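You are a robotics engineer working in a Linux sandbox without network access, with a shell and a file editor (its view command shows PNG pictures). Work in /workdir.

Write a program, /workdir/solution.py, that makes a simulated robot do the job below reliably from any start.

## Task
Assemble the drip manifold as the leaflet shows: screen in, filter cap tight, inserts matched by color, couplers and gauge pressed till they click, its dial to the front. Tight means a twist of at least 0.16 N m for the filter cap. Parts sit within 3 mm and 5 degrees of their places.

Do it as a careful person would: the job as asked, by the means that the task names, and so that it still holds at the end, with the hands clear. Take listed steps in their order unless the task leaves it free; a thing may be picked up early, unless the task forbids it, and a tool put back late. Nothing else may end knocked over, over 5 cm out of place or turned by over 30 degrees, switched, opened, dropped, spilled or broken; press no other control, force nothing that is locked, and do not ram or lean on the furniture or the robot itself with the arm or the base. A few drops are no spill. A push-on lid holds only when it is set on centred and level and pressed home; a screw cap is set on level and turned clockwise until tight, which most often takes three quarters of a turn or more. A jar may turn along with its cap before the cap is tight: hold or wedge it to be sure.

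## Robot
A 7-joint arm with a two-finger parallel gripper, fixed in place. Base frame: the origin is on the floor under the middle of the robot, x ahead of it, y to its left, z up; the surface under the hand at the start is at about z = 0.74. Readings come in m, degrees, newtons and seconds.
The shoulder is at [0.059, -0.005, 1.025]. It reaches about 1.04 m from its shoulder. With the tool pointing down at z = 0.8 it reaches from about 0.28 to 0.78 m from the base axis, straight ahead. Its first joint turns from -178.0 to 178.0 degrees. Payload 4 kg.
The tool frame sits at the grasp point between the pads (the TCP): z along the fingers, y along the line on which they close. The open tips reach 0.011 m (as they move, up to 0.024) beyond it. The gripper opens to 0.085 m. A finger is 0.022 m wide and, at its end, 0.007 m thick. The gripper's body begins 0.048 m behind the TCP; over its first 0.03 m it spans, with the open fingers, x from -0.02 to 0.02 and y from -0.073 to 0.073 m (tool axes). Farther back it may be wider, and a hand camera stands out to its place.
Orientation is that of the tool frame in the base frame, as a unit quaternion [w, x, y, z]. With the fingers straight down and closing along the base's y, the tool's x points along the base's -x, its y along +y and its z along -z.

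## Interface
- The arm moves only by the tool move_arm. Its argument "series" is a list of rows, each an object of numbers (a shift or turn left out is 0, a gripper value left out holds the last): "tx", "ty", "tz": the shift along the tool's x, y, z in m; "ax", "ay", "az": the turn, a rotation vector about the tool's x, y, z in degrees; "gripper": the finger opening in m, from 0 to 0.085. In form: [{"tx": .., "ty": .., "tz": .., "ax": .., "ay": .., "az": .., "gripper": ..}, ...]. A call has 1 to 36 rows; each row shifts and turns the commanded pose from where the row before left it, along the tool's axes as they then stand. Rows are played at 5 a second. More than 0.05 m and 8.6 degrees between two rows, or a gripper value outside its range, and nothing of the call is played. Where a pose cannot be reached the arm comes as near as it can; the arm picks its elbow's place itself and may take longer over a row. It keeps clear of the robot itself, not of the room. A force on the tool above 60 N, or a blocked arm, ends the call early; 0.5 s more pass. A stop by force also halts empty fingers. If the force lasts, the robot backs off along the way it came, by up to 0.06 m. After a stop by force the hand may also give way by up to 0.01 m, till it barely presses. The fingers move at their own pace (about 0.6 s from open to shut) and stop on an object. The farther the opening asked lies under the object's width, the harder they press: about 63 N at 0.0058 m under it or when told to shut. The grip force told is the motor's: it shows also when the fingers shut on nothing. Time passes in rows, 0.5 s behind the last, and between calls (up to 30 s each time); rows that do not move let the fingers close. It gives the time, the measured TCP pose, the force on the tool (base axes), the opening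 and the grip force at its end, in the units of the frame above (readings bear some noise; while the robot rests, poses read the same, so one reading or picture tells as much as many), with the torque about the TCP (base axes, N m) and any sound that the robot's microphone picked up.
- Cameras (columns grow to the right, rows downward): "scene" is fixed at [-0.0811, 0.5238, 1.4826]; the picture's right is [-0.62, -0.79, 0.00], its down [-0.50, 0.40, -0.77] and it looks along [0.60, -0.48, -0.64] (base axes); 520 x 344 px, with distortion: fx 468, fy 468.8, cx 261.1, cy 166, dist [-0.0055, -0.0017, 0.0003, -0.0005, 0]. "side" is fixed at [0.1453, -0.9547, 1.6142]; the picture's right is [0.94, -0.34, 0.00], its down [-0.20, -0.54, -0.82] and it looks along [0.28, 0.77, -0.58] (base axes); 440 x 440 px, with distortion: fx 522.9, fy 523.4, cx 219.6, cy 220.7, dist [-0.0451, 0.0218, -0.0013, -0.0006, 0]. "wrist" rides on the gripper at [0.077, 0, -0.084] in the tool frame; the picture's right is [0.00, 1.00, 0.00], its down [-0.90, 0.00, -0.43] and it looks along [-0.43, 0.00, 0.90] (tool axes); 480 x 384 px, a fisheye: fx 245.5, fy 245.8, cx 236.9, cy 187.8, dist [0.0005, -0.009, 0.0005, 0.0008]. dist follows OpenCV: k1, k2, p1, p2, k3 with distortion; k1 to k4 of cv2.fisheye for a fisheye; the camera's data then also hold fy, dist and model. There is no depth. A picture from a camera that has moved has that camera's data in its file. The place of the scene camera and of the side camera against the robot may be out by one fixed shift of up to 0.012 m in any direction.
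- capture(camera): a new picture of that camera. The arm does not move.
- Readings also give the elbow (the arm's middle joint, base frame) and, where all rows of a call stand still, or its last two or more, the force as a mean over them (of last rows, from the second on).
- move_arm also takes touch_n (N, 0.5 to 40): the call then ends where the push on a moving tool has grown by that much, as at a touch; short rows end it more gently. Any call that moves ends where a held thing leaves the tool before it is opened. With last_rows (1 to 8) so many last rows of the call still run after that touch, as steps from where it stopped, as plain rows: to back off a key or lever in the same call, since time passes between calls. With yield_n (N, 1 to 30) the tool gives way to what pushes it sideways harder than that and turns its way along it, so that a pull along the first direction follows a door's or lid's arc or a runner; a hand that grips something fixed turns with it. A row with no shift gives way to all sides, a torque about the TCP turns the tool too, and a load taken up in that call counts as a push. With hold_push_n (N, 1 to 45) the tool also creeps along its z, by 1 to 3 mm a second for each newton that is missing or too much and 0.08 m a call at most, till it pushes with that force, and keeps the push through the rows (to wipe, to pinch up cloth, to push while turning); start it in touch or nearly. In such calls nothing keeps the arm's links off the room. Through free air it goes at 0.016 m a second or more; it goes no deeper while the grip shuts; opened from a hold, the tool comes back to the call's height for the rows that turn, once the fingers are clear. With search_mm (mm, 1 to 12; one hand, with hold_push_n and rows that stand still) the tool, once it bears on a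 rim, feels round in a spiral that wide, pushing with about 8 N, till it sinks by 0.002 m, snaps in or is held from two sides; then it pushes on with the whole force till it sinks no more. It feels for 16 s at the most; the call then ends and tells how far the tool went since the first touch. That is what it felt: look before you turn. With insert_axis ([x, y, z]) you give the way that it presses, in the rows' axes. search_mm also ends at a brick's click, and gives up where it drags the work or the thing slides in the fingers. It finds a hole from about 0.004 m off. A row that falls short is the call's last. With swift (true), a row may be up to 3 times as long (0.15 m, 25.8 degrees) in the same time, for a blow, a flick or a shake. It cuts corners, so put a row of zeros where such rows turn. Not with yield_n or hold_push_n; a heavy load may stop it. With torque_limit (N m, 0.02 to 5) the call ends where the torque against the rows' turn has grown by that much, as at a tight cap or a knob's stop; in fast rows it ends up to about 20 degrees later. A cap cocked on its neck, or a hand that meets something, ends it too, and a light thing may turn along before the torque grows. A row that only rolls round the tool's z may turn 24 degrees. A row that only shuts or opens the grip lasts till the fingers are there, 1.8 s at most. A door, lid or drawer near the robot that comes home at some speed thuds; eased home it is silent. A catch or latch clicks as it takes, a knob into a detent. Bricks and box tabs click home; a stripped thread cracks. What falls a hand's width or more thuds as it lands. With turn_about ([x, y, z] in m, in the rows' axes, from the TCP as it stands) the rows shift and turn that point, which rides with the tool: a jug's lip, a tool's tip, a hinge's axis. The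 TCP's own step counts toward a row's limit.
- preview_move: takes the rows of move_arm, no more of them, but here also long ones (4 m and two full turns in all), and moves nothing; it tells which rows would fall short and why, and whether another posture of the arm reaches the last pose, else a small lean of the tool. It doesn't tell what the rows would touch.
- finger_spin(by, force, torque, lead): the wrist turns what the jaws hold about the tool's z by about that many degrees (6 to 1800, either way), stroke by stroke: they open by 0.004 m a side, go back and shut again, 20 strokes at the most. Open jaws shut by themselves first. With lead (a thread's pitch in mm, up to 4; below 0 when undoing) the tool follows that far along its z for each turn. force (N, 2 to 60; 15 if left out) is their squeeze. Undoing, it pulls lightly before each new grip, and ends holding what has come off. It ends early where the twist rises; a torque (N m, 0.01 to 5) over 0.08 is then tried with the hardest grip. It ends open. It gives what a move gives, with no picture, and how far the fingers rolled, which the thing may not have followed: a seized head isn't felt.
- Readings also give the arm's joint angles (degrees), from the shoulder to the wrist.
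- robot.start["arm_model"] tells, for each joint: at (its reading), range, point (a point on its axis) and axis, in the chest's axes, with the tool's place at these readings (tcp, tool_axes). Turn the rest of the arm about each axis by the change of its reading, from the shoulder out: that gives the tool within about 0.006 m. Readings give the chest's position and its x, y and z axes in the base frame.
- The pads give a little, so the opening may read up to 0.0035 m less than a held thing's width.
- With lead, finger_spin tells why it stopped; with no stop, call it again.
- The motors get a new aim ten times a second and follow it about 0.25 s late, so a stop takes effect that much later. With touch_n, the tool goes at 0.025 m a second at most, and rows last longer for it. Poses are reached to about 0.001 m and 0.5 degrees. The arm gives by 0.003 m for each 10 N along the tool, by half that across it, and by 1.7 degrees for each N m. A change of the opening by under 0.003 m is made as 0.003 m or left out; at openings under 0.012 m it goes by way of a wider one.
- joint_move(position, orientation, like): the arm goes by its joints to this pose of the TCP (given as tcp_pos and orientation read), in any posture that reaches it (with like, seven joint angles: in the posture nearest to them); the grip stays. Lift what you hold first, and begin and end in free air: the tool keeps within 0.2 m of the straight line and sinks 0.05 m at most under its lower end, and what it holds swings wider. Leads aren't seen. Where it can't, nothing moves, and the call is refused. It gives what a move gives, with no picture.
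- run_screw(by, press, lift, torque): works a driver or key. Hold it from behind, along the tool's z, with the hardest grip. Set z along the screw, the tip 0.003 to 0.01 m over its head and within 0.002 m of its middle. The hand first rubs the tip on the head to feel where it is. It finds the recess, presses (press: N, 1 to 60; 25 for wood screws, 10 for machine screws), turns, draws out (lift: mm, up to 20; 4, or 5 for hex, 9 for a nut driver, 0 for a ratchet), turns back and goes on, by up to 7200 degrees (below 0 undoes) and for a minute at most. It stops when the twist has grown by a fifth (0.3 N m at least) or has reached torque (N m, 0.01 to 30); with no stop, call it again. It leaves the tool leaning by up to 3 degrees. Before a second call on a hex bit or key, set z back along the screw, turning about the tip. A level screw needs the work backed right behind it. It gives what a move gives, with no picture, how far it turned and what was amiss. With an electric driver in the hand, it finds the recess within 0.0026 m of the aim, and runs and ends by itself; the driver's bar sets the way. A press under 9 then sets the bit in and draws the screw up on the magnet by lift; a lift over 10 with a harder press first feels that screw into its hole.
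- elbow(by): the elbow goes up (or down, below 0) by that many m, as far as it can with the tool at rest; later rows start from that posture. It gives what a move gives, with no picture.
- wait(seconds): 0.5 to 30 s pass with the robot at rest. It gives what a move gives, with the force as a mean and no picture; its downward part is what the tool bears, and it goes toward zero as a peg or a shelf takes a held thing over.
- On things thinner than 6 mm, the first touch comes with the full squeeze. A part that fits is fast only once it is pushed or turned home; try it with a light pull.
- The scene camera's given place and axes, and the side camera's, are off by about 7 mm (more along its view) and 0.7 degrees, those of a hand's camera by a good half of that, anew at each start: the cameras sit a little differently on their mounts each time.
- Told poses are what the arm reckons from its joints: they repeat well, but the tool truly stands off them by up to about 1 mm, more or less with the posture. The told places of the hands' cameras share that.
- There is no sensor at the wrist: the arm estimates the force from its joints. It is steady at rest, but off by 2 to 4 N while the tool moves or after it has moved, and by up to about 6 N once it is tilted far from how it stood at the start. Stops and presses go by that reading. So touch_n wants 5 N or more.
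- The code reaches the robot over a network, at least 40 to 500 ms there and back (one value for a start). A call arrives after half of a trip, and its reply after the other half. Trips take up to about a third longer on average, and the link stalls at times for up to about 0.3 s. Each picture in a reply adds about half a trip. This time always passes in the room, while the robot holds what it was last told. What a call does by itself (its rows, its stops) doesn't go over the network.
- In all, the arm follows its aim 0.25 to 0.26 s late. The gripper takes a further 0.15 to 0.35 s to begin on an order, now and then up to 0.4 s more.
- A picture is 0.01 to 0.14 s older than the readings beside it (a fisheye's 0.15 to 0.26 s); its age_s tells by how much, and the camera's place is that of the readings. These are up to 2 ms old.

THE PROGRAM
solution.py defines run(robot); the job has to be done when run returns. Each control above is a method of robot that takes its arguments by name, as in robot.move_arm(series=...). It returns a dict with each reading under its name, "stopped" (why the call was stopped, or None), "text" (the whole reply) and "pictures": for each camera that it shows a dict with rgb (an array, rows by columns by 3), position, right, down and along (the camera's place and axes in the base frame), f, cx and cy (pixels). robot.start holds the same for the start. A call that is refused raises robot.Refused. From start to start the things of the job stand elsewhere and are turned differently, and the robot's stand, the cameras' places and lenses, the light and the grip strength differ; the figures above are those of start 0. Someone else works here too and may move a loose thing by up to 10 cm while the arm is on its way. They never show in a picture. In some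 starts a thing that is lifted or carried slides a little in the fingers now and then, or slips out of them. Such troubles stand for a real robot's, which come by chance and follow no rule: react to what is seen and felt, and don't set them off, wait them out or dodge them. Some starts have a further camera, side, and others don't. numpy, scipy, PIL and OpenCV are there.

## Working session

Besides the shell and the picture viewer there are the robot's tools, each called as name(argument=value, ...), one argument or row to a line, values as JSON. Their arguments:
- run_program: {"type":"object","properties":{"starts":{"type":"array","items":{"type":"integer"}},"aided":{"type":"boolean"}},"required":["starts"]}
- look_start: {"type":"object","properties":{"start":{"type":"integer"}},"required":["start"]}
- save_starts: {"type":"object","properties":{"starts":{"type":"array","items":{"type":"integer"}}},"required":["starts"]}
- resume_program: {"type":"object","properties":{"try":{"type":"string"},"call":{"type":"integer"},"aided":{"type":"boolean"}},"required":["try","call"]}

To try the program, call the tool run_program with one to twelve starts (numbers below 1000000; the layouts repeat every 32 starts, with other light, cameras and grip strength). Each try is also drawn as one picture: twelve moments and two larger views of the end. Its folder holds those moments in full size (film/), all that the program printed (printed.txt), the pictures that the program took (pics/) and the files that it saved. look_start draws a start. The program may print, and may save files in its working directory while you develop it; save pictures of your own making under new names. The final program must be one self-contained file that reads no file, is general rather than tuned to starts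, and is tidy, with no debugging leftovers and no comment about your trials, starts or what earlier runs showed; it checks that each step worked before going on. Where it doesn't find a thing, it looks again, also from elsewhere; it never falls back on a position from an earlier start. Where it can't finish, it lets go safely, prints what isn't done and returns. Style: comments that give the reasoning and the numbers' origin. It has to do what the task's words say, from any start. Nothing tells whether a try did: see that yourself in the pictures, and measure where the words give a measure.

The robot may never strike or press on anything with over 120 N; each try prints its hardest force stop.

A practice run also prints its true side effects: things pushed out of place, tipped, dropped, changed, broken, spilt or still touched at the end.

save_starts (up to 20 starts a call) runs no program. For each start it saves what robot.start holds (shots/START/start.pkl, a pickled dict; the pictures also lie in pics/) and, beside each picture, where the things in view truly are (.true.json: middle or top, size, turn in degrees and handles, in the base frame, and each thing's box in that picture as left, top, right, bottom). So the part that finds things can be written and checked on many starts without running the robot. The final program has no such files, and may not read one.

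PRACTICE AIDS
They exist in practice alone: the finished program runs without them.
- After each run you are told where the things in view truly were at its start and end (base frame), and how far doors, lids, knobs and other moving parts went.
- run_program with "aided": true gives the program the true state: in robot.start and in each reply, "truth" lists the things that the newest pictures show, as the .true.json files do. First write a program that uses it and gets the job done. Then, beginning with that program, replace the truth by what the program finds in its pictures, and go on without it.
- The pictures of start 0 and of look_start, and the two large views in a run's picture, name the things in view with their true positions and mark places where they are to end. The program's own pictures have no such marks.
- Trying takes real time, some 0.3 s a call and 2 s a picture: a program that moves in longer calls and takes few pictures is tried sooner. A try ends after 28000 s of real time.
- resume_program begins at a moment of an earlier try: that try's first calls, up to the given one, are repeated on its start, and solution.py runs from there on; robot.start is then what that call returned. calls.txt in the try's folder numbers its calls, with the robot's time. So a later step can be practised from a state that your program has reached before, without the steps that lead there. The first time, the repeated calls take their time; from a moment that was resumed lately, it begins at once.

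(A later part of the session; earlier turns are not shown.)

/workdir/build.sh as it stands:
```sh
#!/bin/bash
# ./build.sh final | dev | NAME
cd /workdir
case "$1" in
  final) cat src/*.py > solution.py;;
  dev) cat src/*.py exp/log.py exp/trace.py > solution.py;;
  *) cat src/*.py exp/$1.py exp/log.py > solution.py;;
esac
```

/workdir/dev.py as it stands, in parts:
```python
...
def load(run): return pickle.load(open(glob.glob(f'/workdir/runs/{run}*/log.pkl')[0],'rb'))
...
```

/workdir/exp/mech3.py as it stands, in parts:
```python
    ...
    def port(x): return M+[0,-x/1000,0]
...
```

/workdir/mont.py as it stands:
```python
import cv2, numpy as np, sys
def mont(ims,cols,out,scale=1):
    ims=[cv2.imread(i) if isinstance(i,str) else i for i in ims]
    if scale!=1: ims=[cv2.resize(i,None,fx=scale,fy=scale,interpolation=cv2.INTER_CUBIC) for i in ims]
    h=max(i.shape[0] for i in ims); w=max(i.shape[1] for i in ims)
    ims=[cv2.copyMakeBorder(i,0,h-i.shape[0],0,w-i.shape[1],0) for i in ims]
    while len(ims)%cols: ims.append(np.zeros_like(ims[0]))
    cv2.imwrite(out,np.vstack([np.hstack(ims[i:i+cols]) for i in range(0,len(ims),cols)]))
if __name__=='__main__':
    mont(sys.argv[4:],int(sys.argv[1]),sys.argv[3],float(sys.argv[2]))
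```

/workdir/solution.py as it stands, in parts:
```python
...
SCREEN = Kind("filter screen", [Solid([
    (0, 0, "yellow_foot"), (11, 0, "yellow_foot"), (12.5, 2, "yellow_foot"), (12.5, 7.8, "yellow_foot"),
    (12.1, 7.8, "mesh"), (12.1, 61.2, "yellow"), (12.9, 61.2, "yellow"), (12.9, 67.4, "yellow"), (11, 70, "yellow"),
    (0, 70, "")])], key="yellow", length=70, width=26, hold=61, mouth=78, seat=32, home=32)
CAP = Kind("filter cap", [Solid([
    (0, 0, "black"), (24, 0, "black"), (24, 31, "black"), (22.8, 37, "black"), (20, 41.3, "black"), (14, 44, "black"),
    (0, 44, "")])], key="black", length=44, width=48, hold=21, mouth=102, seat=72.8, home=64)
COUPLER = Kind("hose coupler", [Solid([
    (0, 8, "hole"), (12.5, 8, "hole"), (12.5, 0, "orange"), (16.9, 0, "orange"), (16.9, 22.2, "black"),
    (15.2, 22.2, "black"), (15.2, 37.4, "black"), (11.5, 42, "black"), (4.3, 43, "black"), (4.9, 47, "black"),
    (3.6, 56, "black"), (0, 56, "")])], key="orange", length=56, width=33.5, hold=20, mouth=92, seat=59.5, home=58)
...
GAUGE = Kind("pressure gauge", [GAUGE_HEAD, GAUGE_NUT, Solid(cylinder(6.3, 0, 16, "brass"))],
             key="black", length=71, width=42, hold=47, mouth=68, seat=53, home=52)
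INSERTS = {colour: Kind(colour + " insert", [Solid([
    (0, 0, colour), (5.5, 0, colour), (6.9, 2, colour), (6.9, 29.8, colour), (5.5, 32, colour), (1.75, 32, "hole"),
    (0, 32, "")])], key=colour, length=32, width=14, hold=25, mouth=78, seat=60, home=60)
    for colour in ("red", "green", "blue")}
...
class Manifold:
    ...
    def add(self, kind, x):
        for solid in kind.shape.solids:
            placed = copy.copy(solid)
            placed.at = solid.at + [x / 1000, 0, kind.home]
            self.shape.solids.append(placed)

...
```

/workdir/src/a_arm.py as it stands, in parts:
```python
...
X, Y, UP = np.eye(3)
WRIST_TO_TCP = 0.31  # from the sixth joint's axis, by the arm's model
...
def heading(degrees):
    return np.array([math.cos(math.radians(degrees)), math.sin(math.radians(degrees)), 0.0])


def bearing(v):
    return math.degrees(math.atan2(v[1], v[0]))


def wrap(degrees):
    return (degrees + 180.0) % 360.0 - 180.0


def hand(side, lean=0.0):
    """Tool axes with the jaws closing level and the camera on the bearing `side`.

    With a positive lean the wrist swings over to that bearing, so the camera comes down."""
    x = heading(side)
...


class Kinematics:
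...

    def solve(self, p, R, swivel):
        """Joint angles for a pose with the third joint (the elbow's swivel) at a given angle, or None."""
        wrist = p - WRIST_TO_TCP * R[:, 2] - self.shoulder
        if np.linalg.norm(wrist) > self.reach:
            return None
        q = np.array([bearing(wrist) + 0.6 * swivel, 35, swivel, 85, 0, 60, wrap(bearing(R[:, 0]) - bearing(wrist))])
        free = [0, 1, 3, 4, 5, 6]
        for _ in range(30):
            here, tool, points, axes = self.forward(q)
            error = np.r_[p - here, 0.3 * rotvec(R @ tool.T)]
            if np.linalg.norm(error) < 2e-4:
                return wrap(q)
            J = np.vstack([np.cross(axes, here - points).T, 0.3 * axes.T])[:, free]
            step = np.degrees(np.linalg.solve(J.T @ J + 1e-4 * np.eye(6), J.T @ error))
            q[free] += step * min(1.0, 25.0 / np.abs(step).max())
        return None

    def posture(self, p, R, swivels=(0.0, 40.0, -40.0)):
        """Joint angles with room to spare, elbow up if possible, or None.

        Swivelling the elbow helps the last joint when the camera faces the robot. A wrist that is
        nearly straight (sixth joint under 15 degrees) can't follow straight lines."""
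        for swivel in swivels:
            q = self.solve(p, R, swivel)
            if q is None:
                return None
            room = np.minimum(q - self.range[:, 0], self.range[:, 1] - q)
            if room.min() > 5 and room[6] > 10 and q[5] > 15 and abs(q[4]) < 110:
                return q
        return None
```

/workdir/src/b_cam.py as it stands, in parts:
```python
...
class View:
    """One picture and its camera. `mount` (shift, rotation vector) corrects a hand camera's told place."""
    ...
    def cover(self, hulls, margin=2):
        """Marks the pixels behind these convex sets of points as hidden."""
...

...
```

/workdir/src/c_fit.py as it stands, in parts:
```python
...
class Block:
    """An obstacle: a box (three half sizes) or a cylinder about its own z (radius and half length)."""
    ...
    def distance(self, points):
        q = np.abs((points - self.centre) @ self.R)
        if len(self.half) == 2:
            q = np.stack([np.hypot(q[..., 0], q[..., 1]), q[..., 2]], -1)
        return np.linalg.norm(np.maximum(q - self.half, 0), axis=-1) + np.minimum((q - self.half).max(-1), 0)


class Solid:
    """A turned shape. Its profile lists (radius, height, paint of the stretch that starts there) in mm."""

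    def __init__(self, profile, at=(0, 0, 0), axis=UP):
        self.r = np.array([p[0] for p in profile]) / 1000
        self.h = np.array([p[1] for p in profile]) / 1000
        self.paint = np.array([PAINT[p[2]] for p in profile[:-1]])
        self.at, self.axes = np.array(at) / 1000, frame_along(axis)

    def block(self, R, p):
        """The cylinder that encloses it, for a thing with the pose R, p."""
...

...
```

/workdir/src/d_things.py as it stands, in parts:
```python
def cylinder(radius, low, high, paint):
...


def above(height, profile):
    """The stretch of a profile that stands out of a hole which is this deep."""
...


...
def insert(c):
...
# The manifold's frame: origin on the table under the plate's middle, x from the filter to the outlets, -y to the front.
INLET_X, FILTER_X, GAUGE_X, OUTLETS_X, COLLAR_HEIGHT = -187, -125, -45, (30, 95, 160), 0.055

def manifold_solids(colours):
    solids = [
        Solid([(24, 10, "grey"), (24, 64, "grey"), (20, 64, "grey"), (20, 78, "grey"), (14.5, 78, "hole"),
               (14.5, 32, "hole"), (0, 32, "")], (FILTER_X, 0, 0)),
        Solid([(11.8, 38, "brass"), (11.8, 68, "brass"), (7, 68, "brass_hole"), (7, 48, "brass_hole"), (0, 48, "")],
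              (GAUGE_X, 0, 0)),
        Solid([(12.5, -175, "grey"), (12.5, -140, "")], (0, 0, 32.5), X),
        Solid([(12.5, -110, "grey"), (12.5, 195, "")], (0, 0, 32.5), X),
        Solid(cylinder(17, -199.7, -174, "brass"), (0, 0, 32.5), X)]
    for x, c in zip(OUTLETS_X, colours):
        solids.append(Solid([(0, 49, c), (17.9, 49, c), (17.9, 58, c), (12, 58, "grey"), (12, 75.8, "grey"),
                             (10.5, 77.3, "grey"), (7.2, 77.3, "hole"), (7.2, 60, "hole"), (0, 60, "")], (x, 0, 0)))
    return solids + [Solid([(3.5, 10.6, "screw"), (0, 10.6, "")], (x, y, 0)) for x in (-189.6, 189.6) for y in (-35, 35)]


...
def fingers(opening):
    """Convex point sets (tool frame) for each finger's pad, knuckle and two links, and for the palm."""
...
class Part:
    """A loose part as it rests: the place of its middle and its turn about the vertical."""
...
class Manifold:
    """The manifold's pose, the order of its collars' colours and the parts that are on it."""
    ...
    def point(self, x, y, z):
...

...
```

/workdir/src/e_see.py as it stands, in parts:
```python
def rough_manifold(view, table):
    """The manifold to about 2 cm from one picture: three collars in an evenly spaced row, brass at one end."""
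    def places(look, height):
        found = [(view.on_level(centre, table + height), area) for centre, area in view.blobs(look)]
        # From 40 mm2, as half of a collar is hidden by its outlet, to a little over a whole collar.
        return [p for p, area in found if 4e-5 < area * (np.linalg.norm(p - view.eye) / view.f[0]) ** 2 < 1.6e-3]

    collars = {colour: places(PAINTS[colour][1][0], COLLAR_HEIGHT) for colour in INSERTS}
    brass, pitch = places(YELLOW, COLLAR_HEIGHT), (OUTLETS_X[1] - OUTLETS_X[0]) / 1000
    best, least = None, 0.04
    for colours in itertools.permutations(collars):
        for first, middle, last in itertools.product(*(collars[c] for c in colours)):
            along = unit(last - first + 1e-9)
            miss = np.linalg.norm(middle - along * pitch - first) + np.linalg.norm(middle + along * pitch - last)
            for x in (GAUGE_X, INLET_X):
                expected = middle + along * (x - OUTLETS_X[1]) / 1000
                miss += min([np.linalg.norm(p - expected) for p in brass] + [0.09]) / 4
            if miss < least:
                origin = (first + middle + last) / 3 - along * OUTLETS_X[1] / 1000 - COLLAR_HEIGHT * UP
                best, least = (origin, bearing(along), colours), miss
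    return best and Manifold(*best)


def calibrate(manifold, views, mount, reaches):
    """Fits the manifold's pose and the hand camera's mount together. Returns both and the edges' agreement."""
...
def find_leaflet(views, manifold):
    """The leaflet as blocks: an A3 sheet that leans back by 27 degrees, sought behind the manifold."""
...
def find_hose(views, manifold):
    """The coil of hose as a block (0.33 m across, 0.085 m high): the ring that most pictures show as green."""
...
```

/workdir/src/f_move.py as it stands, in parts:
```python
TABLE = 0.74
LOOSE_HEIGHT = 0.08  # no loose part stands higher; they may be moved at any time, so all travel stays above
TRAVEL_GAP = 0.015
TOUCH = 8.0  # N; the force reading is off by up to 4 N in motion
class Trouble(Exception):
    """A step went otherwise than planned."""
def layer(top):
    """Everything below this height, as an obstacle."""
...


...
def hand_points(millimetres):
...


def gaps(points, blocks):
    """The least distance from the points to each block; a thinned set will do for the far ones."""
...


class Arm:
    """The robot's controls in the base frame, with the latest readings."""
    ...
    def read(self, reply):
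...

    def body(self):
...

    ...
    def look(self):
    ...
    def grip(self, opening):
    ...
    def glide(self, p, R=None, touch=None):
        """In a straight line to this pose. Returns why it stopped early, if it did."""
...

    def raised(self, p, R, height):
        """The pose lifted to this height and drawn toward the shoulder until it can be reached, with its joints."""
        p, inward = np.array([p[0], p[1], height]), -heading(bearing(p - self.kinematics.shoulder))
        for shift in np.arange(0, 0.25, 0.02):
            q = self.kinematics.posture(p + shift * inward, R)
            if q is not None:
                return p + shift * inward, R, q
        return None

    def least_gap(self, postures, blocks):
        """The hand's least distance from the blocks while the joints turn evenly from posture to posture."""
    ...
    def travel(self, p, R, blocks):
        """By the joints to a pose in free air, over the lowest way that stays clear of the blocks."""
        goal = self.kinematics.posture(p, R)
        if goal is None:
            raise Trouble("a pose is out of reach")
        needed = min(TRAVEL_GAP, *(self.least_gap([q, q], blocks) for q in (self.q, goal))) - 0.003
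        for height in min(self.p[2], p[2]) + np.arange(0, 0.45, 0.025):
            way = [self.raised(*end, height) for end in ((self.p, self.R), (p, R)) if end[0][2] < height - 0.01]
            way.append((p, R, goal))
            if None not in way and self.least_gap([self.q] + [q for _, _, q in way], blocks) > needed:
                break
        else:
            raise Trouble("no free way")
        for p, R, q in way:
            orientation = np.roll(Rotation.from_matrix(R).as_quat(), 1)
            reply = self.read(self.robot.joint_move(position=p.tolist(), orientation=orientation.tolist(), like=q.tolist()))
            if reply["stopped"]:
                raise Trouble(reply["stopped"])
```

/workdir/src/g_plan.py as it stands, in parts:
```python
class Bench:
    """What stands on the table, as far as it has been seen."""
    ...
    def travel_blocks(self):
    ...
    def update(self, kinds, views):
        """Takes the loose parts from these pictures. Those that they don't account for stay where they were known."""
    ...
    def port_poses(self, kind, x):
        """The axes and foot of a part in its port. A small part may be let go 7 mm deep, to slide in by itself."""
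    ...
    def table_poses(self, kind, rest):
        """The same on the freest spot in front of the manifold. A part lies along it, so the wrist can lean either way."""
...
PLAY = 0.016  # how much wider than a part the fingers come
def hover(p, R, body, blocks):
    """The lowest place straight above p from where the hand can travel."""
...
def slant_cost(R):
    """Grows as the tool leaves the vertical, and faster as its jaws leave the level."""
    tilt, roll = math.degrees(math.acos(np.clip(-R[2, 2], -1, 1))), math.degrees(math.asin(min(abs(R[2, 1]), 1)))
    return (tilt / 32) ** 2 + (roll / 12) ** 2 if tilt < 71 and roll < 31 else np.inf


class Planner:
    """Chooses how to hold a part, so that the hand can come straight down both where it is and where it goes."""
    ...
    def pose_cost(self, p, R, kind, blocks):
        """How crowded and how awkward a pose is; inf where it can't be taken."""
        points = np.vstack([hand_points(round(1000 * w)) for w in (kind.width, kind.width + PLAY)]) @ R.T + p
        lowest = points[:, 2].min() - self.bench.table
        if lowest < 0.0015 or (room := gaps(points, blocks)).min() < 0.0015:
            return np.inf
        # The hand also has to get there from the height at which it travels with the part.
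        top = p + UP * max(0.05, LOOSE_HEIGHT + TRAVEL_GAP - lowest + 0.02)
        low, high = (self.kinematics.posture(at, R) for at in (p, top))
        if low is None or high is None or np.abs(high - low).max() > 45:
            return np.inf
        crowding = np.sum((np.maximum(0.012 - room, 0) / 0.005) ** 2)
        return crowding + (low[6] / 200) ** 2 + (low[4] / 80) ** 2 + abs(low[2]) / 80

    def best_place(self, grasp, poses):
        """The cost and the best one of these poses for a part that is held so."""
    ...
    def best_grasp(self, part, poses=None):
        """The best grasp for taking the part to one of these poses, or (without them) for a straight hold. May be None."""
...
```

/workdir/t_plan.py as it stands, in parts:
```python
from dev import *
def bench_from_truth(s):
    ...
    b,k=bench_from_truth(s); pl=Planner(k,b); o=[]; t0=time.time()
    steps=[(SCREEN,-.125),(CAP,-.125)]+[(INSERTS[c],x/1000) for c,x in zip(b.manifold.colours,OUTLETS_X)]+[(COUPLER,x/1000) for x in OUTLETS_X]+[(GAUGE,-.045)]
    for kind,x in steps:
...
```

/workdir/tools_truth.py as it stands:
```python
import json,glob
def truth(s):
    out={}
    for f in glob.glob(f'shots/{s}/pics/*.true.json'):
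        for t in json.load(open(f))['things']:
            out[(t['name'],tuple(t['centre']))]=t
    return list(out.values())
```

```bash
cd /workdir; python3 - <<'E'
f='/workdir/src/d_things.py'; s=open(f).read()
s=s.replace("INLET_X, FILTER_X, GAUGE_X, OUTLETS_X, COLLAR_HEIGHT = -187, -125, -45, (30, 95, 160), 0.055","INLET_X, FILTER_X, GAUGE_X, OUTLETS_X, COLLAR_HEIGHT = -0.187, -0.125, -0.045, (0.03, 0.095, 0.16), 0.055")
s=s.replace("(FILTER_X, 0, 0)","1000 * FILTER_X * X").replace("(GAUGE_X, 0, 0)","1000 * GAUGE_X * X").replace('''(0, 60, "")], (x, 0, 0)))''','''(0, 60, "")], 1000 * x * X))''')
open(f,'w').write(s)
f='/workdir/src/e_see.py'; s=open(f).read()
s=s.replace("(OUTLETS_X[1] - OUTLETS_X[0]) / 1000","OUTLETS_X[1] - OUTLETS_X[0]").replace("(x - OUTLETS_X[1]) / 1000","(x - OUTLETS_X[1])").replace("OUTLETS_X[1] / 1000","OUTLETS_X[1]")
open(f,'w').write(s)
E
sed -i 's/^from dev import \*/from dev import *\nfrom tools_truth import truth/; s/,x\/1000)/,x)/g' t_plan.py
(python3 t_plan.py "range(0,10)" > /tmp/p0.txt 2>&1 &  python3 t_plan.py "range(10,20)" > /tmp/p1.txt 2>&1; wait); cat /tmp/p0.txt /tmp/p1.txt
```

```text
Traceback (most recent call last):
  File "/workdir/t_plan.py", line 20, in <module>
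    b,k=bench_from_truth(s); pl=Planner(k,b); o=[]; t0=time.time()
        ~~~~~~~~~~~~~~~~^^^
  File "/workdir/t_plan.py", line 6, in bench_from_truth
    t=get('manifold')[0]; m=Manifold([*t['centre'][:2],0.74],t['yaw'],('red','green','blue'))
      ~~~~~~~~~~~~~~~^^^
IndexError: list index out of range
Traceback (most recent call last):
  File "/workdir/t_plan.py", line 20, in <module>
    b,k=bench_from_truth(s); pl=Planner(k,b); o=[]; t0=time.time()
        ~~~~~~~~~~~~~~~~^^^
  File "/workdir/t_plan.py", line 7, in bench_from_truth
    t=get('leaflet')[0]; R=turn(UP,t['yaw']); foot=np.array([*t['centre'][:2],0.74])-R[:,1]*0.0965; lean=turn(X,-27)
      ~~~~~~~~~~~~~~^^^
IndexError: list index out of range
```

```bash
cd /workdir; ls shots/0/pics shots/10/pics; python3 - <<'E'
from dev import *
from tools_truth import truth
for s in range(20):
    st=pickle.load(open(f'shots/{s}/start.pkl','rb'))
    n=[t['name'] for t in truth(s)]
    print(s,len(n),[k for k in ('manifold','leaflet','coiled','holder') if not any(k in x for x in n)], 'truth' in st, end='; ')
E
```

```text
shots/0/pics:
000_scene.json
000_scene.png
000_scene.true.json
000_side.json
000_side.png
000_side.true.json
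000_wrist.json
000_wrist.png
000_wrist.true.json

shots/10/pics:
000_scene.json
000_scene.png
000_scene.true.json
000_side.json
000_side.png
000_side.true.json
000_wrist.json
000_wrist.png
000_wrist.true.json
0 10 ['manifold', 'leaflet', 'coiled'] False; 1 10 ['manifold', 'leaflet', 'coiled'] False; 2 10 ['leaflet', 'coiled', 'holder'] False; 3 11 ['leaflet', 'coiled'] False; 4 10 ['manifold', 'leaflet', 'coiled'] False; 5 11 ['leaflet', 'coiled'] False; 6 11 ['leaflet', 'coiled'] False; 7 11 ['leaflet', 'coiled'] False; 8 11 ['leaflet', 'coiled'] False; 9 10 ['manifold', 'leaflet', 'coiled'] False; 10 11 ['leaflet', 'coiled'] False; 11 11 ['leaflet', 'coiled'] False; 12 12 ['coiled'] False; 13 12 ['coiled'] False; 14 11 ['leaflet', 'coiled'] False; 15 10 ['leaflet', 'coiled', 'holder'] False; 16 12 ['coiled'] False; 17 12 ['coiled'] False; 18 10 ['manifold', 'leaflet', 'coiled'] False; 19 10 ['leaflet', 'coiled', 'holder'] False; 
```

```bash
cd /workdir; python3 - <<'E'
f='t_plan.py'; s=open(f).read()
a=s.index("    t=get('manifold')"); b=s.index("    b=Bench")
s=s[:a]+'''    V=[View(st['pictures'][c]) for c in ('scene','side')]
    if get('manifold'): t=get('manifold')[0]; m=Manifold([*t['centre'][:2],0.74],t['yaw'],('red','green','blue'))
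    else: m=Manifold([*{0:(.54,.09),1:(.59,.14),4:(.64,.14),9:(.54,.09),18:(.54,.14)}[s],0.74],-90,('red','green','blue'))
    fx=find_leaflet(V,m)+[Block(np.eye(3),m.point(-0.41,0.325,0.043),[0.175,0.045])]
'''+s[b:]
open(f,'w').write(s)
E
(python3 t_plan.py "range(0,10)" > /tmp/p0.txt 2>&1 &  python3 t_plan.py "range(10,20)" > /tmp/p1.txt 2>&1; wait); cat /tmp/p0.txt /tmp/p1.txt
```

```text
0 34s STAGE coupler: t10 r0 j7 6 j3 0 -> t10 r0 j7 -97 j3 0 | gauge: t0 r0 j7 14 j3 0 -> t0 r0 j7 -16 j3 0
1 31s STAGE coupler(ly): t30L r0 j7 -126 j3 0 -> t60 r0 j7 -156 j3 0 | gauge: t0 r0 j7 19 j3 0 -> t0 r0 j7 -19 j3 0
2 31s cap: t30 r0 j7 13 j3 0 -> t30 r0 j7 -6 j3 0 | STAGE coupler(ly): t0 r0 j7 49 j3 0 -> t0 r0 j7 64 j3 0 | STAGE coupler(ly): t20 r-0 j7 -97 j3 0 -> t20 r-0 j7 103 j3 0 | gauge: t0 r0 j7 3 j3 0 -> t0 r0 j7 -26 j3 0
3 36s cap: t20 r0 j7 2 j3 0 -> t20 r0 j7 -8 j3 0 | STAGE coupler(ly): t0 r-0 j7 -12 j3 0 -> t0 r-0 j7 58 j3 0 | gauge: t0 r0 j7 6 j3 0 -> t0 r0 j7 -28 j3 0
4 32s cap: t20 r0 j7 -8 j3 0 -> t20 r0 j7 10 j3 0 | STAGE coupler(ly): t10 r-0 j7 24 j3 0 -> t10 r-0 j7 93 j3 0 | STAGE coupler(ly): t52 r15 j7 135 j3 0 -> t40L r0 j7 30 j3 0 | gauge: t0 r0 j7 10 j3 0 -> t0 r0 j7 -18 j3 0
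5 32s STAGE coupler(ly): t0 r-0 j7 -15 j3 0 -> t0 r-0 j7 70 j3 0 | STAGE coupler: t10 r0 j7 5 j3 0 -> t10 r0 j7 47 j3 0 | gauge: t0 r0 j7 9 j3 0 -> t0 r0 j7 -19 j3 0
6 35s STAGE coupler(ly): t30L r0 j7 88 j3 0 -> t60 r0 j7 156 j3 0 | STAGE coupler: t20 r0 j7 -21 j3 0 -> t20 r0 j7 -134 j3 0 | gauge: t10 r0 j7 25 j3 0 -> t10 r0 j7 1 j3 0
7 40s screen: t10 r0 j7 -0 j3 0 -> t10 r0 j7 -1 j3 0 | cap: t10 r0 j7 8 j3 0 -> t10 r0 j7 -1 j3 0 | STAGE coupler: t10 r0 j7 31 j3 0 -> t10 r0 j7 9 j3 0 | gauge: t0 r0 j7 5 j3 0 -> t0 r0 j7 -24 j3 0
8 34s cap: t10 r0 j7 -0 j3 0 -> t10 r0 j7 -1 j3 0 | STAGE coupler(ly): t15 r-15 j7 11 j3 0 -> t0 r0 j7 64 j3 0 | gauge: t0 r0 j7 9 j3 0 -> t0 r0 j7 -24 j3 0
9 32s gauge: t0 r0 j7 27 j3 0 -> t0 r0 j7 -16 j3 0
10 31s cap: t10 r0 j7 -5 j3 0 -> t10 r0 j7 5 j3 0 | STAGE coupler(ly): t0 r0 j7 -57 j3 0 -> t0 r0 j7 73 j3 0 | gauge: t0 r0 j7 13 j3 0 -> t0 r0 j7 -19 j3 0
11 34s cap: t20 r0 j7 3 j3 0 -> t20 r0 j7 -1 j3 0 | STAGE coupler(ly): t52 r15 j7 147 j3 -40 -> t40L r0 j7 25 j3 0 | STAGE coupler: t10 r0 j7 -6 j3 0 -> t10 r0 j7 9 j3 0 | gauge: t0 r0 j7 9 j3 0 -> t0 r0 j7 -24 j3 0
12 32s STAGE coupler(ly): t0 r0 j7 12 j3 0 -> t0 r0 j7 70 j3 0 | gauge: t0 r0 j7 17 j3 0 -> t0 r0 j7 -21 j3 0
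13 36s gauge: t0 r0 j7 6 j3 0 -> t0 r0 j7 -21 j3 0
14 39s cap: t20 r0 j7 8 j3 0 -> t20 r0 j7 -1 j3 0 | STAGE coupler(ly): t40L r0 j7 57 j3 0 -> t50 r0 j7 -156 j3 0 | gauge: t0 r0 j7 9 j3 0 -> t0 r0 j7 -24 j3 0
15 34s cap: t10 r0 j7 -5 j3 0 -> t10 r0 j7 7 j3 0 | STAGE coupler(ly): t15 r-15 j7 -28 j3 0 -> t0 r-0 j7 74 j3 0 | STAGE coupler: t10 r0 j7 -67 j3 0 -> t10 r0 j7 -3 j3 0 | gauge: t10 r0 j7 8 j3 0 -> t10 r0 j7 -22 j3 0
16 34s gauge: t0 r0 j7 14 j3 0 -> t0 r0 j7 -21 j3 0
17 36s cap: t10 r0 j7 -2 j3 0 -> t10 r0 j7 -9 j3 0 | gauge: t0 r0 j7 11 j3 0 -> t0 r0 j7 -31 j3 0
18 34s gauge: t0 r0 j7 17 j3 0 -> t0 r0 j7 -21 j3 0
19 34s cap: t10 r0 j7 -6 j3 0 -> t10 r0 j7 -7 j3 0 | STAGE coupler(ly): t40L r0 j7 -16 j3 0 -> t50 r0 j7 -151 j3 0 | STAGE coupler: t10 r0 j7 -6 j3 0 -> t10 r0 j7 7 j3 0 | gauge: t0 r0 j7 12 j3 0 -> t0 r0 j7 -13 j3 0
```

```bash
cd /workdir; python3 - <<'E'
f='/workdir/src/d_things.py'; s=open(f).read()
a=s.index("        solids.append(Solid([(0, 49, c)"); b=s.index("    return solids + [")
s=s[:a]+'''        solids.append(Solid(cylinder(17.9, 49, 58, c), 1000 * x * X))
        solids.append(Solid([(12, 58, "grey"), (12, 75.8, "grey"), (10.5, 77.3, "grey"), (7.2, 77.3, "hole"), (7.2, 60, "hole"),
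                             (0, 60, "")], 1000 * x * X))
'''+s[b:]
open(f,'w').write(s)
f='/workdir/src/g_plan.py'; s=open(f).read()
a=s.index("        points = np.vstack([hand_points(round(1000 * w))"); b=s.index("        crowding =")
s=s[:a]+'''        points = np.vstack([hand_points(round(1000 * w)) for w in (kind.width, kind.width + PLAY)]) @ R.T + p
        lowest = points[:, 2].min() - self.bench.table
        # The hand also has to get there from the height at which it travels with the part.
        top = p + UP * max(0.05, LOOSE_HEIGHT + TRAVEL_GAP - lowest + 0.02)
        if lowest < 0.0015 or (high := self.kinematics.posture(top, R)) is None or (room := gaps(points, blocks)).min() < 0.0015:
            return np.inf
        low = self.kinematics.posture(p, R)
        if low is None or np.abs(high - low).max() > 45:
            return np.inf
'''+s[b:]
open(f,'w').write(s)
E
(python3 t_plan.py "range(0,10)" > /tmp/p0.txt 2>&1 &  python3 t_plan.py "range(10,20)" > /tmp/p1.txt 2>&1; wait); cat /tmp/p0.txt /tmp/p1.txt | sed 's/| gauge: t0[^|]*//; s/ j3 0//g; s/ r-\?0//g'; python3 -m cProfile -s cumtime t_plan.py "[9]" | head -24 | cut -c1-130
```

```text
0 26s coupler: t10 j7 6 -> t10 j7 -68 
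1 22s coupler(ly): t30 j7 56 -> t60L j7 -39 
2 22s cap: t30 j7 13 -> t30 j7 -6 | coupler(ly): t20 j7 -142 -> t70L j7 -40 | STAGE coupler(ly): t20 j7 -97 -> t20 j7 103 
3 25s cap: t20 j7 2 -> t20 j7 -8 | coupler(ly): t20L j7 152 -> t70 j7 140 
4 22s cap: t20 j7 -8 -> t20 j7 10 | coupler(ly): t25 r-15 j7 69 -> t70L j7 24 | coupler(ly): t61 r15 j7 135 -> t30L j7 -43 
5 25s coupler(ly): t20L j7 147 -> t70 j7 145 | coupler: t10 j7 5 -> t10 j7 61 
6 25s coupler(ly): t40 j7 -112 -> t50L j7 -47 | coupler: t20 j7 1 -> t20 j7 79 | gauge: t10 j7 25 -> t10 j7 1
7 32s screen: t10 j7 -0 -> t10 j7 -1 | cap: t10 j7 8 -> t10 j7 -1 | coupler: t10 j7 31 -> t10 j7 55 
8 26s cap: t10 j7 -0 -> t10 j7 -1 | coupler(ly): t25L r15 j7 -147 -> t70 j7 139 
9 23s gauge: t0 j7 27 -> t0 j7 -16
10 25s cap: t10 j7 -5 -> t10 j7 5 | coupler(ly): t25L r-15 j7 -33 -> t70 j7 145 
11 28s cap: t20 j7 3 -> t20 j7 -1 | coupler(ly): t61 r15 j7 148 j3 -40 -> t30L j7 32 | coupler: t10 j7 -6 -> t10 j7 55 
12 24s coupler(ly): t30 j7 -155 j3 40 -> t60L j7 -31 
13 23s gauge: t0 j7 6 -> t0 j7 -21
14 25s cap: t20 j7 8 -> t20 j7 -1 | coupler(ly): t40 j7 -123 -> t50L j7 -40 
15 26s cap: t10 j7 -5 -> t10 j7 7 | coupler(ly): t25L r-15 j7 -24 -> t70 j7 137 | coupler: t10 j7 54 -> t10 j7 58 | gauge: t10 j7 8 -> t10 j7 -22
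16 26s gauge: t0 j7 14 -> t0 j7 -21
17 23s cap: t10 j7 -2 -> t10 j7 -9 
18 24s gauge: t0 j7 17 -> t0 j7 -21
19 30s cap: t10 j7 -6 -> t10 j7 -7 | coupler(ly): t40L j7 -16 -> t50 j7 -134 | coupler: t10 j7 -6 -> t10 j7 64 
9 28s gauge: t0 r0 j7 27 j3 0 -> t0 r0 j7 -16 j3 0
         13707576 function calls (13692888 primitive calls) in 29.256 seconds

   Ordered by: cumulative time

   ncalls  tottime  percall  cumtime  percall filename:lineno(function)
    381/1    0.025    0.000   29.272   29.272 {built-in method builtins.exec}
        1    0.011    0.011   29.272   29.272 t_plan.py:1(<module>)
        9    0.097    0.011   27.844    3.094 <string>:974(best_grasp)
     4248    0.290    0.000   26.645    0.006 <string>:950(pose_cost)
     4987    0.152    0.000   15.880    0.003 <string>:772(gaps)
   141077    5.471    0.000   15.440    0.000 <string>:260(distance)
     6551    0.054    0.000   10.562    0.002 <string>:89(posture)
     7357    0.826    0.000   10.487    0.001 <string>:72(solve)
       62    0.013    0.000   10.329    0.167 <string>:964(best_place)
   596646    8.829    0.000    8.829    0.000 {method 'reduce' of 'numpy.ufunc' objects}
   171588    0.078    0.000    6.076    0.000 {method 'max' of 'numpy.ndarray' objects}
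   171588    0.045    0.000    5.998    0.000 _methods.py:41(_amax)
    29221    1.769    0.000    3.718    0.000 <string>:62(forward)
    29221    0.940    0.000    3.497    0.000 <string>:18(rotvec)
   178006    0.784    0.000    3.449    0.000 _linalg.py:2623(norm)
   234137    0.383    0.000    1.901    0.000 <string>:14(turn)
   234137    1.444    0.000    1.444    0.000 {Rodrigues}
       56    0.003    0.000    1.394    0.025 __init__.py:1(<module>)
```

```bash
cd /workdir; python3 - <<'E'
f='/workdir/src/c_fit.py'; s=open(f).read()
a=s.index("        q = np.abs((points - self.centre)"); b=s.index("class Solid:")
s=s[:a]+'''        """From each point to its surface; below 0 inside."""
        x, y, z = np.abs(self.R.T @ (points - self.centre).T)
        beyond = [a - b for a, b in zip((x, y, z) if len(self.half) == 3 else (np.sqrt(x * x + y * y), z), self.half)]
        return np.sqrt(sum(np.maximum(a, 0) ** 2 for a in beyond)) + np.minimum(functools.reduce(np.maximum, beyond), 0)


'''+s[b:]
open(f,'w').write(s)
f='/workdir/src/g_plan.py'; s=open(f).read()
s=s.replace("if tilt < 71 and","if tilt < 63 and")
s=s.replace('''        if lowest < 0.0015 or (high := self.kinematics.posture(top, R)) is None or (room := gaps(points, blocks)).min() < 0.0015:
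            return np.inf
        low = self.kinematics.posture(p, R)
        if low is None or np.abs(high - low).max() > 45:
''','''        if lowest < 0.0015 or not self.kinematics.reaches(top, R) or (room := gaps(points, blocks)).min() < 0.0015:
            return np.inf
        low, high = self.kinematics.posture(p, R), self.kinematics.posture(top, R)
        if low is None or high is None or np.abs(high - low).max() > 45:
''')
open(f,'w').write(s)
f='/workdir/src/a_arm.py'; s=open(f).read()
s=s.replace('''    def solve(self, p, R, swivel):''','''    def reaches(self, p, R):
        """Whether the wrist is within reach, yet 0.2 m off the first joint's axis and so clear of the robot's stand."""
        wrist = p - WRIST_TO_TCP * R[:, 2] - self.shoulder
        return np.linalg.norm(wrist) < self.reach and np.linalg.norm(wrist[:2]) > 0.2

    def solve(self, p, R, swivel):''')
s=s.replace('''        if np.linalg.norm(wrist) > self.reach:
            return None
''','')
s=s.replace('''        for swivel in swivels:
''','''        for swivel in (0.0, 40.0, -40.0) if self.reaches(p, R) else ():
''').replace("def posture(self, p, R, swivels=(0.0, 40.0, -40.0)):","def posture(self, p, R):")
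open(f,'w').write(s)
f='/workdir/src/f_move.py'; s=open(f).read()
s=s.replace('''        if goal is None:
            raise Trouble("a pose is out of reach")
''','''        if goal is None or self.least_gap([goal, goal], blocks) < TRAVEL_GAP / 2:
            raise Trouble("a pose is out of reach")
''')
open(f,'w').write(s)
E
cat > src/h_job.py <<'E'


ATTEMPTS = 8
CAP_TORQUE = 0.26  # N m; 0.16 is asked for, and the wrist's twist is only an estimate
CAP_PITCH = 3.0  # mm a turn
# Places to look from, in the manifold's frame: the TCP, the camera's bearing and the hand's lean.
HIGH_VIEWS = [(-0.2, -0.03, 0.32, 180, -10), (0.3, -0.03, 0.32, 0, -10)]
# Opposite bearings and leans tell the camera's shift on its mount from a shift of the manifold.
LOW_VIEWS = [(0.33, 0, 0.17, 0, -10), (0.12, 0, 0.16, 0, 20), (-0.08, 0, 0.16, 0, -20), (-0.2, 0, 0.17, 0, -10),
             (0.03, -0.02, 0.17, 90, 0), (-0.25, 0, 0.17, 180, -10), (-0.1, 0, 0.16, 180, 20), (0.08, 0, 0.16, 180, -20),
             (0.28, 0, 0.17, 180, -10)]


class Job:
    def __init__(self, robot):
        self.robot, self.arm = robot, Arm(robot)
        self.bench = self.planner = self.held = None
        self.steps = []  # what is left to do: a kind of part and its port
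        self.last_seen = {}  # where each kind of part went missing

    # Looking

    def look_from(self, p, R, blocks):
        """A picture from this pose or the nearest one within reach, in a list; empty if the hand can't get there."""
        pose = self.arm.raised(p, R, p[2])
        if pose is None:
            return []
        try:
            self.arm.travel(*pose[:2], blocks)
        except Trouble:
            return []
        return [self.arm.look()]

    def tour(self, manifold, places, blocks):
        return [view for x, y, z, side, lean in places
                for view in self.look_from(manifold.point(x, y, z), hand(manifold.yaw + side, lean), blocks)]

    def find_manifold(self, blocks):
        """The manifold and a picture from above it. The first pictures give hints; else the hand looks all round."""
        first = [self.arm.view(p) if camera == "wrist" else View(p) for camera, p in self.robot.start["pictures"].items()]
        hints = [guess.p for guess in (rough_manifold(view, TABLE) for view in first) if guess]
        hints += [0.55 * heading(degrees) + TABLE * UP for degrees in (0, 40, 80, -40, -80)]
        self.arm.grip(0.085)
        for _ in range(len(hints) + 4):
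            if not hints:
                break
            place = hints.pop(0)
            for view in self.look_from(place - 0.06 * heading(bearing(place)) + 0.32 * UP, hand(bearing(place), -15), blocks):
                guess = rough_manifold(view, TABLE)
                if guess and np.linalg.norm(guess.p - place) > 0.1:
                    hints.insert(0, guess.p)
                elif guess:
                    manifold, _, agree = calibrate(guess, [view], self.arm.mount, (12, 8, 5, 3, 2))
                    if agree > 0.45:
                        return manifold, view
        raise Trouble("the manifold was not found")

    def survey(self):
        """Finds the manifold, the things round it and the parts, and calibrates the hand camera on the way."""
        unknown = [layer(TABLE + 0.28)]  # the leaflet, the tallest thing, is 0.265 m high
        manifold, view = self.find_manifold(unknown)
        views = [view] + self.tour(manifold, HIGH_VIEWS, unknown)
        views += self.tour(manifold, LOW_VIEWS, find_leaflet(views, manifold) + [layer(TABLE + 0.1)])
        manifold, self.arm.mount, agree = calibrate(manifold, views, self.arm.mount, (10, 6, 4, 3, 2, 2))
        if agree < 0.4:
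            raise Trouble("the pictures of the manifold don't agree")
        self.bench = Bench(manifold, find_leaflet(views, manifold) + find_hose(views, manifold))
        self.planner = Planner(self.arm.kinematics, self.bench)
        self.steps = ([(SCREEN, FILTER_X), (CAP, FILTER_X)] + [(INSERTS[c], x) for c, x in zip(manifold.colours, OUTLETS_X)]
                      + [(COUPLER, x) for x in OUTLETS_X] + [(GAUGE, GAUGE_X)])
        self.bench.update([kind for kind, _ in self.steps], views)

    def find(self, kind):
        """A loose part of this kind, the nearest first. If none is known, the hand looks for it."""
        manifold = self.bench.manifold
        x, y, _ = (self.last_seen.get(kind, manifold.p) - manifold.p) @ manifold.R
        # Round where it went missing; then along the table, nearest first, in front of the manifold and behind it.
        tours = [[(x, min(y, 0.05), 0.2, side, -10) for side in (0, 90, 180)]]
        tours += [[(along, -0.12, 0.2, 0, -10), (along, 0.04, 0.2, 90, 0), (along, -0.04, 0.2, 180, -10)]
                  for along in sorted(np.arange(-0.45, 0.5, 0.15), key=lambda along: abs(along - x))]
        while not any(part.kind is kind for part in self.bench.parts):
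            if not tours:
                raise Trouble(f"the {kind.name} was not found")
            self.arm.grip(0.085)
            self.bench.update([kind for kind, _ in self.steps], self.tour(manifold, tours.pop(0), self.bench.travel_blocks()))
        return min((part for part in self.bench.parts if part.kind is kind), key=lambda part: np.linalg.norm(part.p[:2]))

    def confirm(self, part):
        """The part as a new picture shows it. Someone may have moved it."""
        self.bench.parts.remove(part)
        self.last_seen[part.kind] = part.middle
        seen = refine(part, [self.arm.look()], (8, 5, 3, 2, 2), up=0.002 if part.rest is part.kind.in_port else 0.0005)
        if seen.score < 0.3:
            raise Trouble(f"the {part.kind.name} is not where it was")
        self.bench.parts.append(seen)
        return seen

    def inspect(self, kind, x):
        """The part that sits in this port, at the height that pictures from two sides show, or None."""
        manifold, views, shifts = self.bench.manifold, [], []
        part = Part(kind, kind.in_port, manifold.point(x, 0, (kind.seat + kind.home + kind.length) / 2), manifold.yaw)
        self.arm.grip(0.085)
        top = kind.seat + kind.length
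        for view in self.tour(manifold, [(x, 0, top + 0.04, 90, 20)], self.bench.travel_blocks() + part.blocks()):
            bare = copy.copy(view)
            bare.cover([kind.in_port.shape.skin @ part.R.T + part.p], 6)
            shift = port_shift(manifold, x, bare)
            seen = refine(part.moved(*shift), [view], (10, 6, 4, 2, 2), across=0.0003, up=0.005)
            if seen.score > 0.3:
                placed = seen.moved(*-shift)
                placed.score = seen.score
                return placed
        return None

    # Handling

    def rise(self):
        self.arm.glide(hover(self.arm.p, self.arm.R, self.arm.body(), self.bench.travel_blocks()))

    def hold(self, grasp):
        self.held, self.arm.load = grasp, grasp.points if grasp else np.zeros((0, 3))

    def check_hold(self):
        """The opening may read 3.5 mm under a held thing's width."""
        kind = self.held.kind
        if not -0.004 < self.arm.opening - kind.width < 0.003:
            self.hold(None)
            self.last_seen[kind] = self.arm.p
            raise Trouble(f"the {kind.name} is not in the fingers")

    def take(self, part, grasp):
        """Comes down on the part with open fingers and closes them. It is looked at from above and again from close by."""
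        arm = self.arm
        arm.grip(part.kind.width + PLAY)
        p, R = grasp.tool(part.R, part.p)
        arm.travel(hover(p, R, arm.body(), self.bench.travel_blocks()), R, self.bench.travel_blocks())
        part = self.confirm(part)
        p, R = grasp.tool(part.R, part.p)
        arm.glide(np.array([*p[:2], arm.p[2]]), R)
        if arm.glide(p, R, TOUCH) and arm.p[2] > p[2] + 0.003:
            self.bench.parts.remove(part)
            raise Trouble(f"the hand met something on its way to the {part.kind.name}")
        part = self.confirm(part)
        p, R = grasp.tool(part.R, part.p)
        if np.linalg.norm(p - arm.p) > 0.001:
            arm.glide(p, R, TOUCH)
        arm.grip(0)
        self.bench.parts.remove(part)
        # The jaws centre the part and square it; along the pads it stays where it was seen.
        foot = (part.p - arm.p) @ arm.R
        self.hold(grasp.moved(np.r_[(foot - grasp.p) * [1, 0, 1], 0, 0, 0]))
        self.check_hold()

    def look_in_hand(self):
        """Follows a slide of the part in the fingers. Returns the picture with the part masked."""
        view, grasp = self.arm.look(), self.held
        self.check_hold()

        def sights(x):
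            moved = grasp.moved(x)
            return [(grasp.kind.shape, view, view.tool @ moved.R, view.tcp + view.tool @ moved.p)]

        x, agree = fit_edges(sights, np.zeros(6), [0.001, 0.0005, 0.002, 0.01, 0.04, 0.01], (8, 5, 3, 2, 2))
        self.hold(grasp.moved(x))
        view.cover([self.held.points @ view.tool.T + view.tcp], 4)
        return view

    def carry(self, poses):
        """Lifts the held part and brings it over the best of these poses, which is returned."""
        pose = self.planner.best_place(self.held, poses)[1]
        if pose is None:
            raise Trouble(f"there is no way to set the {self.held.kind.name} down")
        self.rise()
        self.check_hold()
        p, R = self.held.tool(*pose)
        try:
            self.arm.travel(hover(p, R, self.arm.body(), self.bench.travel_blocks()), R, self.bench.travel_blocks())
        finally:
            self.check_hold()
        return pose

    def lower(self, R, foot):
        """Brings the held part straight down to this pose, till it is felt. Returns how far its foot stays above."""
        p, tool = self.held.tool(R, foot)
        self.arm.glide(np.array([*p[:2], self.arm.p[2]]), tool)
        self.arm.glide(p - 0.003 * UP, tool, TOUCH)
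        self.check_hold()
        return self.arm.p[2] - p[2]

    def let_go(self):
        kind, arm = self.held.kind, self.arm
        foot, R = arm.p + arm.R @ self.held.p, arm.R @ self.held.R
        self.hold(None)
        arm.grip(kind.width + PLAY)
        blocks = self.bench.travel_blocks() + [solid.block(R, foot) for solid in kind.shape.solids]
        arm.glide(hover(arm.p, arm.R, arm.body(), blocks))

    def set_down(self, rests):
        """Puts the held part on the table in front of the manifold, to be found and taken anew."""
        kind = self.held.kind
        poses = [pose for rest in rests for pose in self.bench.table_poses(kind, rest)]
        R, foot = self.carry(poses)
        self.lower(R, foot)
        self.let_go()
        self.last_seen[kind] = foot

    def fetch(self, kind, x):
        """Ends holding a part in a way that suits the port. One that can't be taken so is first laid down nearer by."""
        part = self.find(kind)
        grasp = self.planner.best_grasp(part, self.bench.port_poses(kind, x))
        if grasp:
            return self.take(part, grasp)
        for rest in [kind.lying] if kind is GAUGE else [kind.standing, kind.lying]:
            grasp = self.planner.best_grasp(part, self.bench.table_poses(kind, rest))
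            if grasp:
                self.take(part, grasp)
                self.set_down([rest])
                raise Trouble(f"the {kind.name} had to be laid down first")
        self.bench.parts.remove(part)
        raise Trouble(f"the {kind.name} can't be reached")

    def seat(self, x):
        """Sets the held part into its port, by sight and then by feel."""
        kind = self.held.kind
        R, foot = self.carry(self.bench.port_poses(kind, x))
        for _ in range(3):
            shift = port_shift(self.bench.manifold, x, self.look_in_hand())
            short = self.lower(R, foot + shift)
            if short > 0.003:
                self.arm.push(10, axis=-UP, search=5)
                self.check_hold()
                short = self.arm.p[2] - self.held.tool(R, foot + shift)[0][2]
            if short < 0.004:
                return
            self.rise()
        raise Trouble(f"the {kind.name} won't go into its port")

    def screw_tight(self):
        for _ in range(3):
            reply = self.arm.read(self.robot.finger_spin(by=720, force=20, torque=CAP_TORQUE, lead=CAP_PITCH))
            if "torque" in (reply["stopped"] or ""):
                return True
        return False

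    def fasten(self):
        """Turns or presses the held part home. Returns whether that was felt or heard."""
        kind = self.held.kind
        if kind is CAP:
            return self.screw_tight()
        if kind in (COUPLER, GAUGE):
            return any(self.arm.push(force) for force in (22, 30, 37))
        self.arm.push(12)
        return True

    def install(self, kind, x):
        placed = None
        for _ in range(ATTEMPTS):
            fast = False
            try:
                if placed:
                    self.bench.parts.append(placed)
                    self.take(placed, self.planner.best_grasp(placed))
                else:
                    self.fetch(kind, x)
                    self.seat(x)
                fast = self.held.lean < 5 and self.fasten()
                self.let_go()
            except Trouble as trouble:
                print(f"  {trouble}")
                if self.held:
                    self.set_down(kind.rests)
                self.rise()
                continue
            placed = self.inspect(kind, x)
            if placed and fast and placed.p[2] < self.bench.table + kind.home + 0.0025:
                return
        raise Trouble(f"the {kind.name} could not be fitted")

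    def do(self):
        self.survey()
        while self.steps:
            kind, x = self.steps[0]
            self.install(kind, x)
            self.bench.manifold.add(*self.steps.pop(0))
            print(f"{kind.name} fitted")


def run(robot):
    job = Job(robot)
    try:
        job.do()
    except (Trouble, robot.Refused) as trouble:
        print(f"Stopped: {trouble}. Not done: {', '.join(kind.name for kind, _ in job.steps) or 'everything'}.")
E
python3 - <<'E'
f='/workdir/src/f_move.py'; s=open(f).read()
s=s.replace('''    def raised(self''','''    def push(self, force, axis=None, search=None):
        """Presses along the tool (or this axis) and eases off again. Returns whether something clicked."""
        how = {"search_mm": search} if search else {}
        along = {} if axis is None else {"insert_axis": (axis @ self.R).tolist()}
        replies = [self.robot.move_arm(series=[{"tz": 0.0}] * 10, hold_push_n=force, **along, **how),
                   self.robot.move_arm(series=[{"tz": 0.0}] * 6, hold_push_n=3, **along)]
        return any("snap" in self.read(reply)["text"] for reply in replies)

    def raised(self''')
s=s.replace('''        return any("snap" in self.read(reply)["text"] for reply in replies)''','''        self.read(replies[-1])
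        return any("snap" in reply["text"] for reply in replies)''')
open(f,'w').write(s)
E
cat > exp/trace.py <<'E'


def _mm(v): return np.round(np.array(v) * 1000, 1)
def _truth(job, kind, near):
    name = kind.name.replace(' insert', ' flow insert')
    T = [t for t in (job.robot.truth or []) if t['name'] == name]
    return min(T, key=lambda t: np.linalg.norm(t['centre'] - near)) if T else None
def _vs(job, kind, middle):
    t = _truth(job, kind, middle)
    return '' if t is None else 'vs truth %s tilt %s yaw %s' % (_mm(middle - t['centre']), t['tilt'], t['yaw'])
def _wrap(cls, name, after):
    f = getattr(cls, name)
    def g(self, *a, **k):
        before = copy.copy(self.__dict__)
        r = f(self, *a, **k); log = self.robot.log
        print('    [%d] %s' % (len(log) - 1, name), after(self, r, before, *a, **k)); return r
    setattr(cls, name, g)
_last = {}
_fit = fit_edges
def fit_edges(*a, **k):
    r = _fit(*a, **k); _last['fit'] = r; return r
_refine = refine
def refine(*a, **k):
    r = _refine(*a, **k); _last['refine'] = r; return r
_ps = port_shift
def port_shift(*a):
    r = _ps(*a); print('      port', _mm(r), 'agree %.2f' % _last['fit'][1]); return r
def _tilt(R): return 't%.0f%s r%.0f' % (np.degrees(np.arccos(np.clip(-R[2, 2], -1, 1))), 'L' if R[2, 0] < -0.01 else '', np.degrees(np.arcsin(R[2, 1])))
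_wrap(Job, 'survey', lambda j, r, b: (j.bench.manifold.p, round(j.bench.manifold.yaw, 2), _mm(j.arm.mount[:3]), len(j.bench.parts)))
_wrap(Job, 'confirm', lambda j, r, b, p: '%s score %.2f moved %s %s' % (p.kind.name, r.score, _mm(r.middle - p.middle), _vs(j, p.kind, r.middle)))
_wrap(Job, 'take', lambda j, r, b, p, g: '%s lean %.0f open %.4f off %s q %s' % (_tilt(j.arm.R), g.lean, j.arm.opening, _mm(j.held.p - g.p), j.arm.q.round().astype(int)))
_wrap(Job, 'look_in_hand', lambda j, r, b: 'shift %s rot %s agree %.2f %s %s' % (_mm(_last['fit'][0][:3]), np.degrees(_last['fit'][0][3:]).round(1), _last['fit'][1], _tilt(j.arm.R), _vs(j, j.held.kind, j.arm.p + j.arm.R @ (j.held.p + j.held.R[:, 2] * j.held.kind.length / 2))))
_wrap(Job, 'lower', lambda j, r, b, R, f: 'short %.1f xy %s F %s' % (1000 * r, _mm(j.arm.p - j.held.tool(R, f)[0])[:2], j.robot.log[-1][2]['contact_force']))
_wrap(Job, 'inspect', lambda j, r, b, k, x: 'none %.2f' % _last['refine'].score if r is None else 'score %.2f over home %.1f yaw %.1f %s' % (r.score, 1000 * (r.p[2] - j.bench.table - k.home), wrap(r.yaw - j.bench.manifold.yaw), _vs(j, k, r.middle)))
_wrap(Job, 'screw_tight', lambda j, r, b: (r, j.arm.p, j.robot.log[-1][2]['ft_torque'], j.robot.log[-1][2]['stopped']))
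_wrap(Arm, 'push', lambda a, r, b, f, **k: '%s N snap %s moved %s F %s -> %s' % (f, r, _mm(a.p - b['p']), a.robot.log[-2][2]['contact_force'], a.robot.log[-1][2]['contact_force']))
E
./build.sh dev; python3 -c "import solution"
```

```text
(no output)
```

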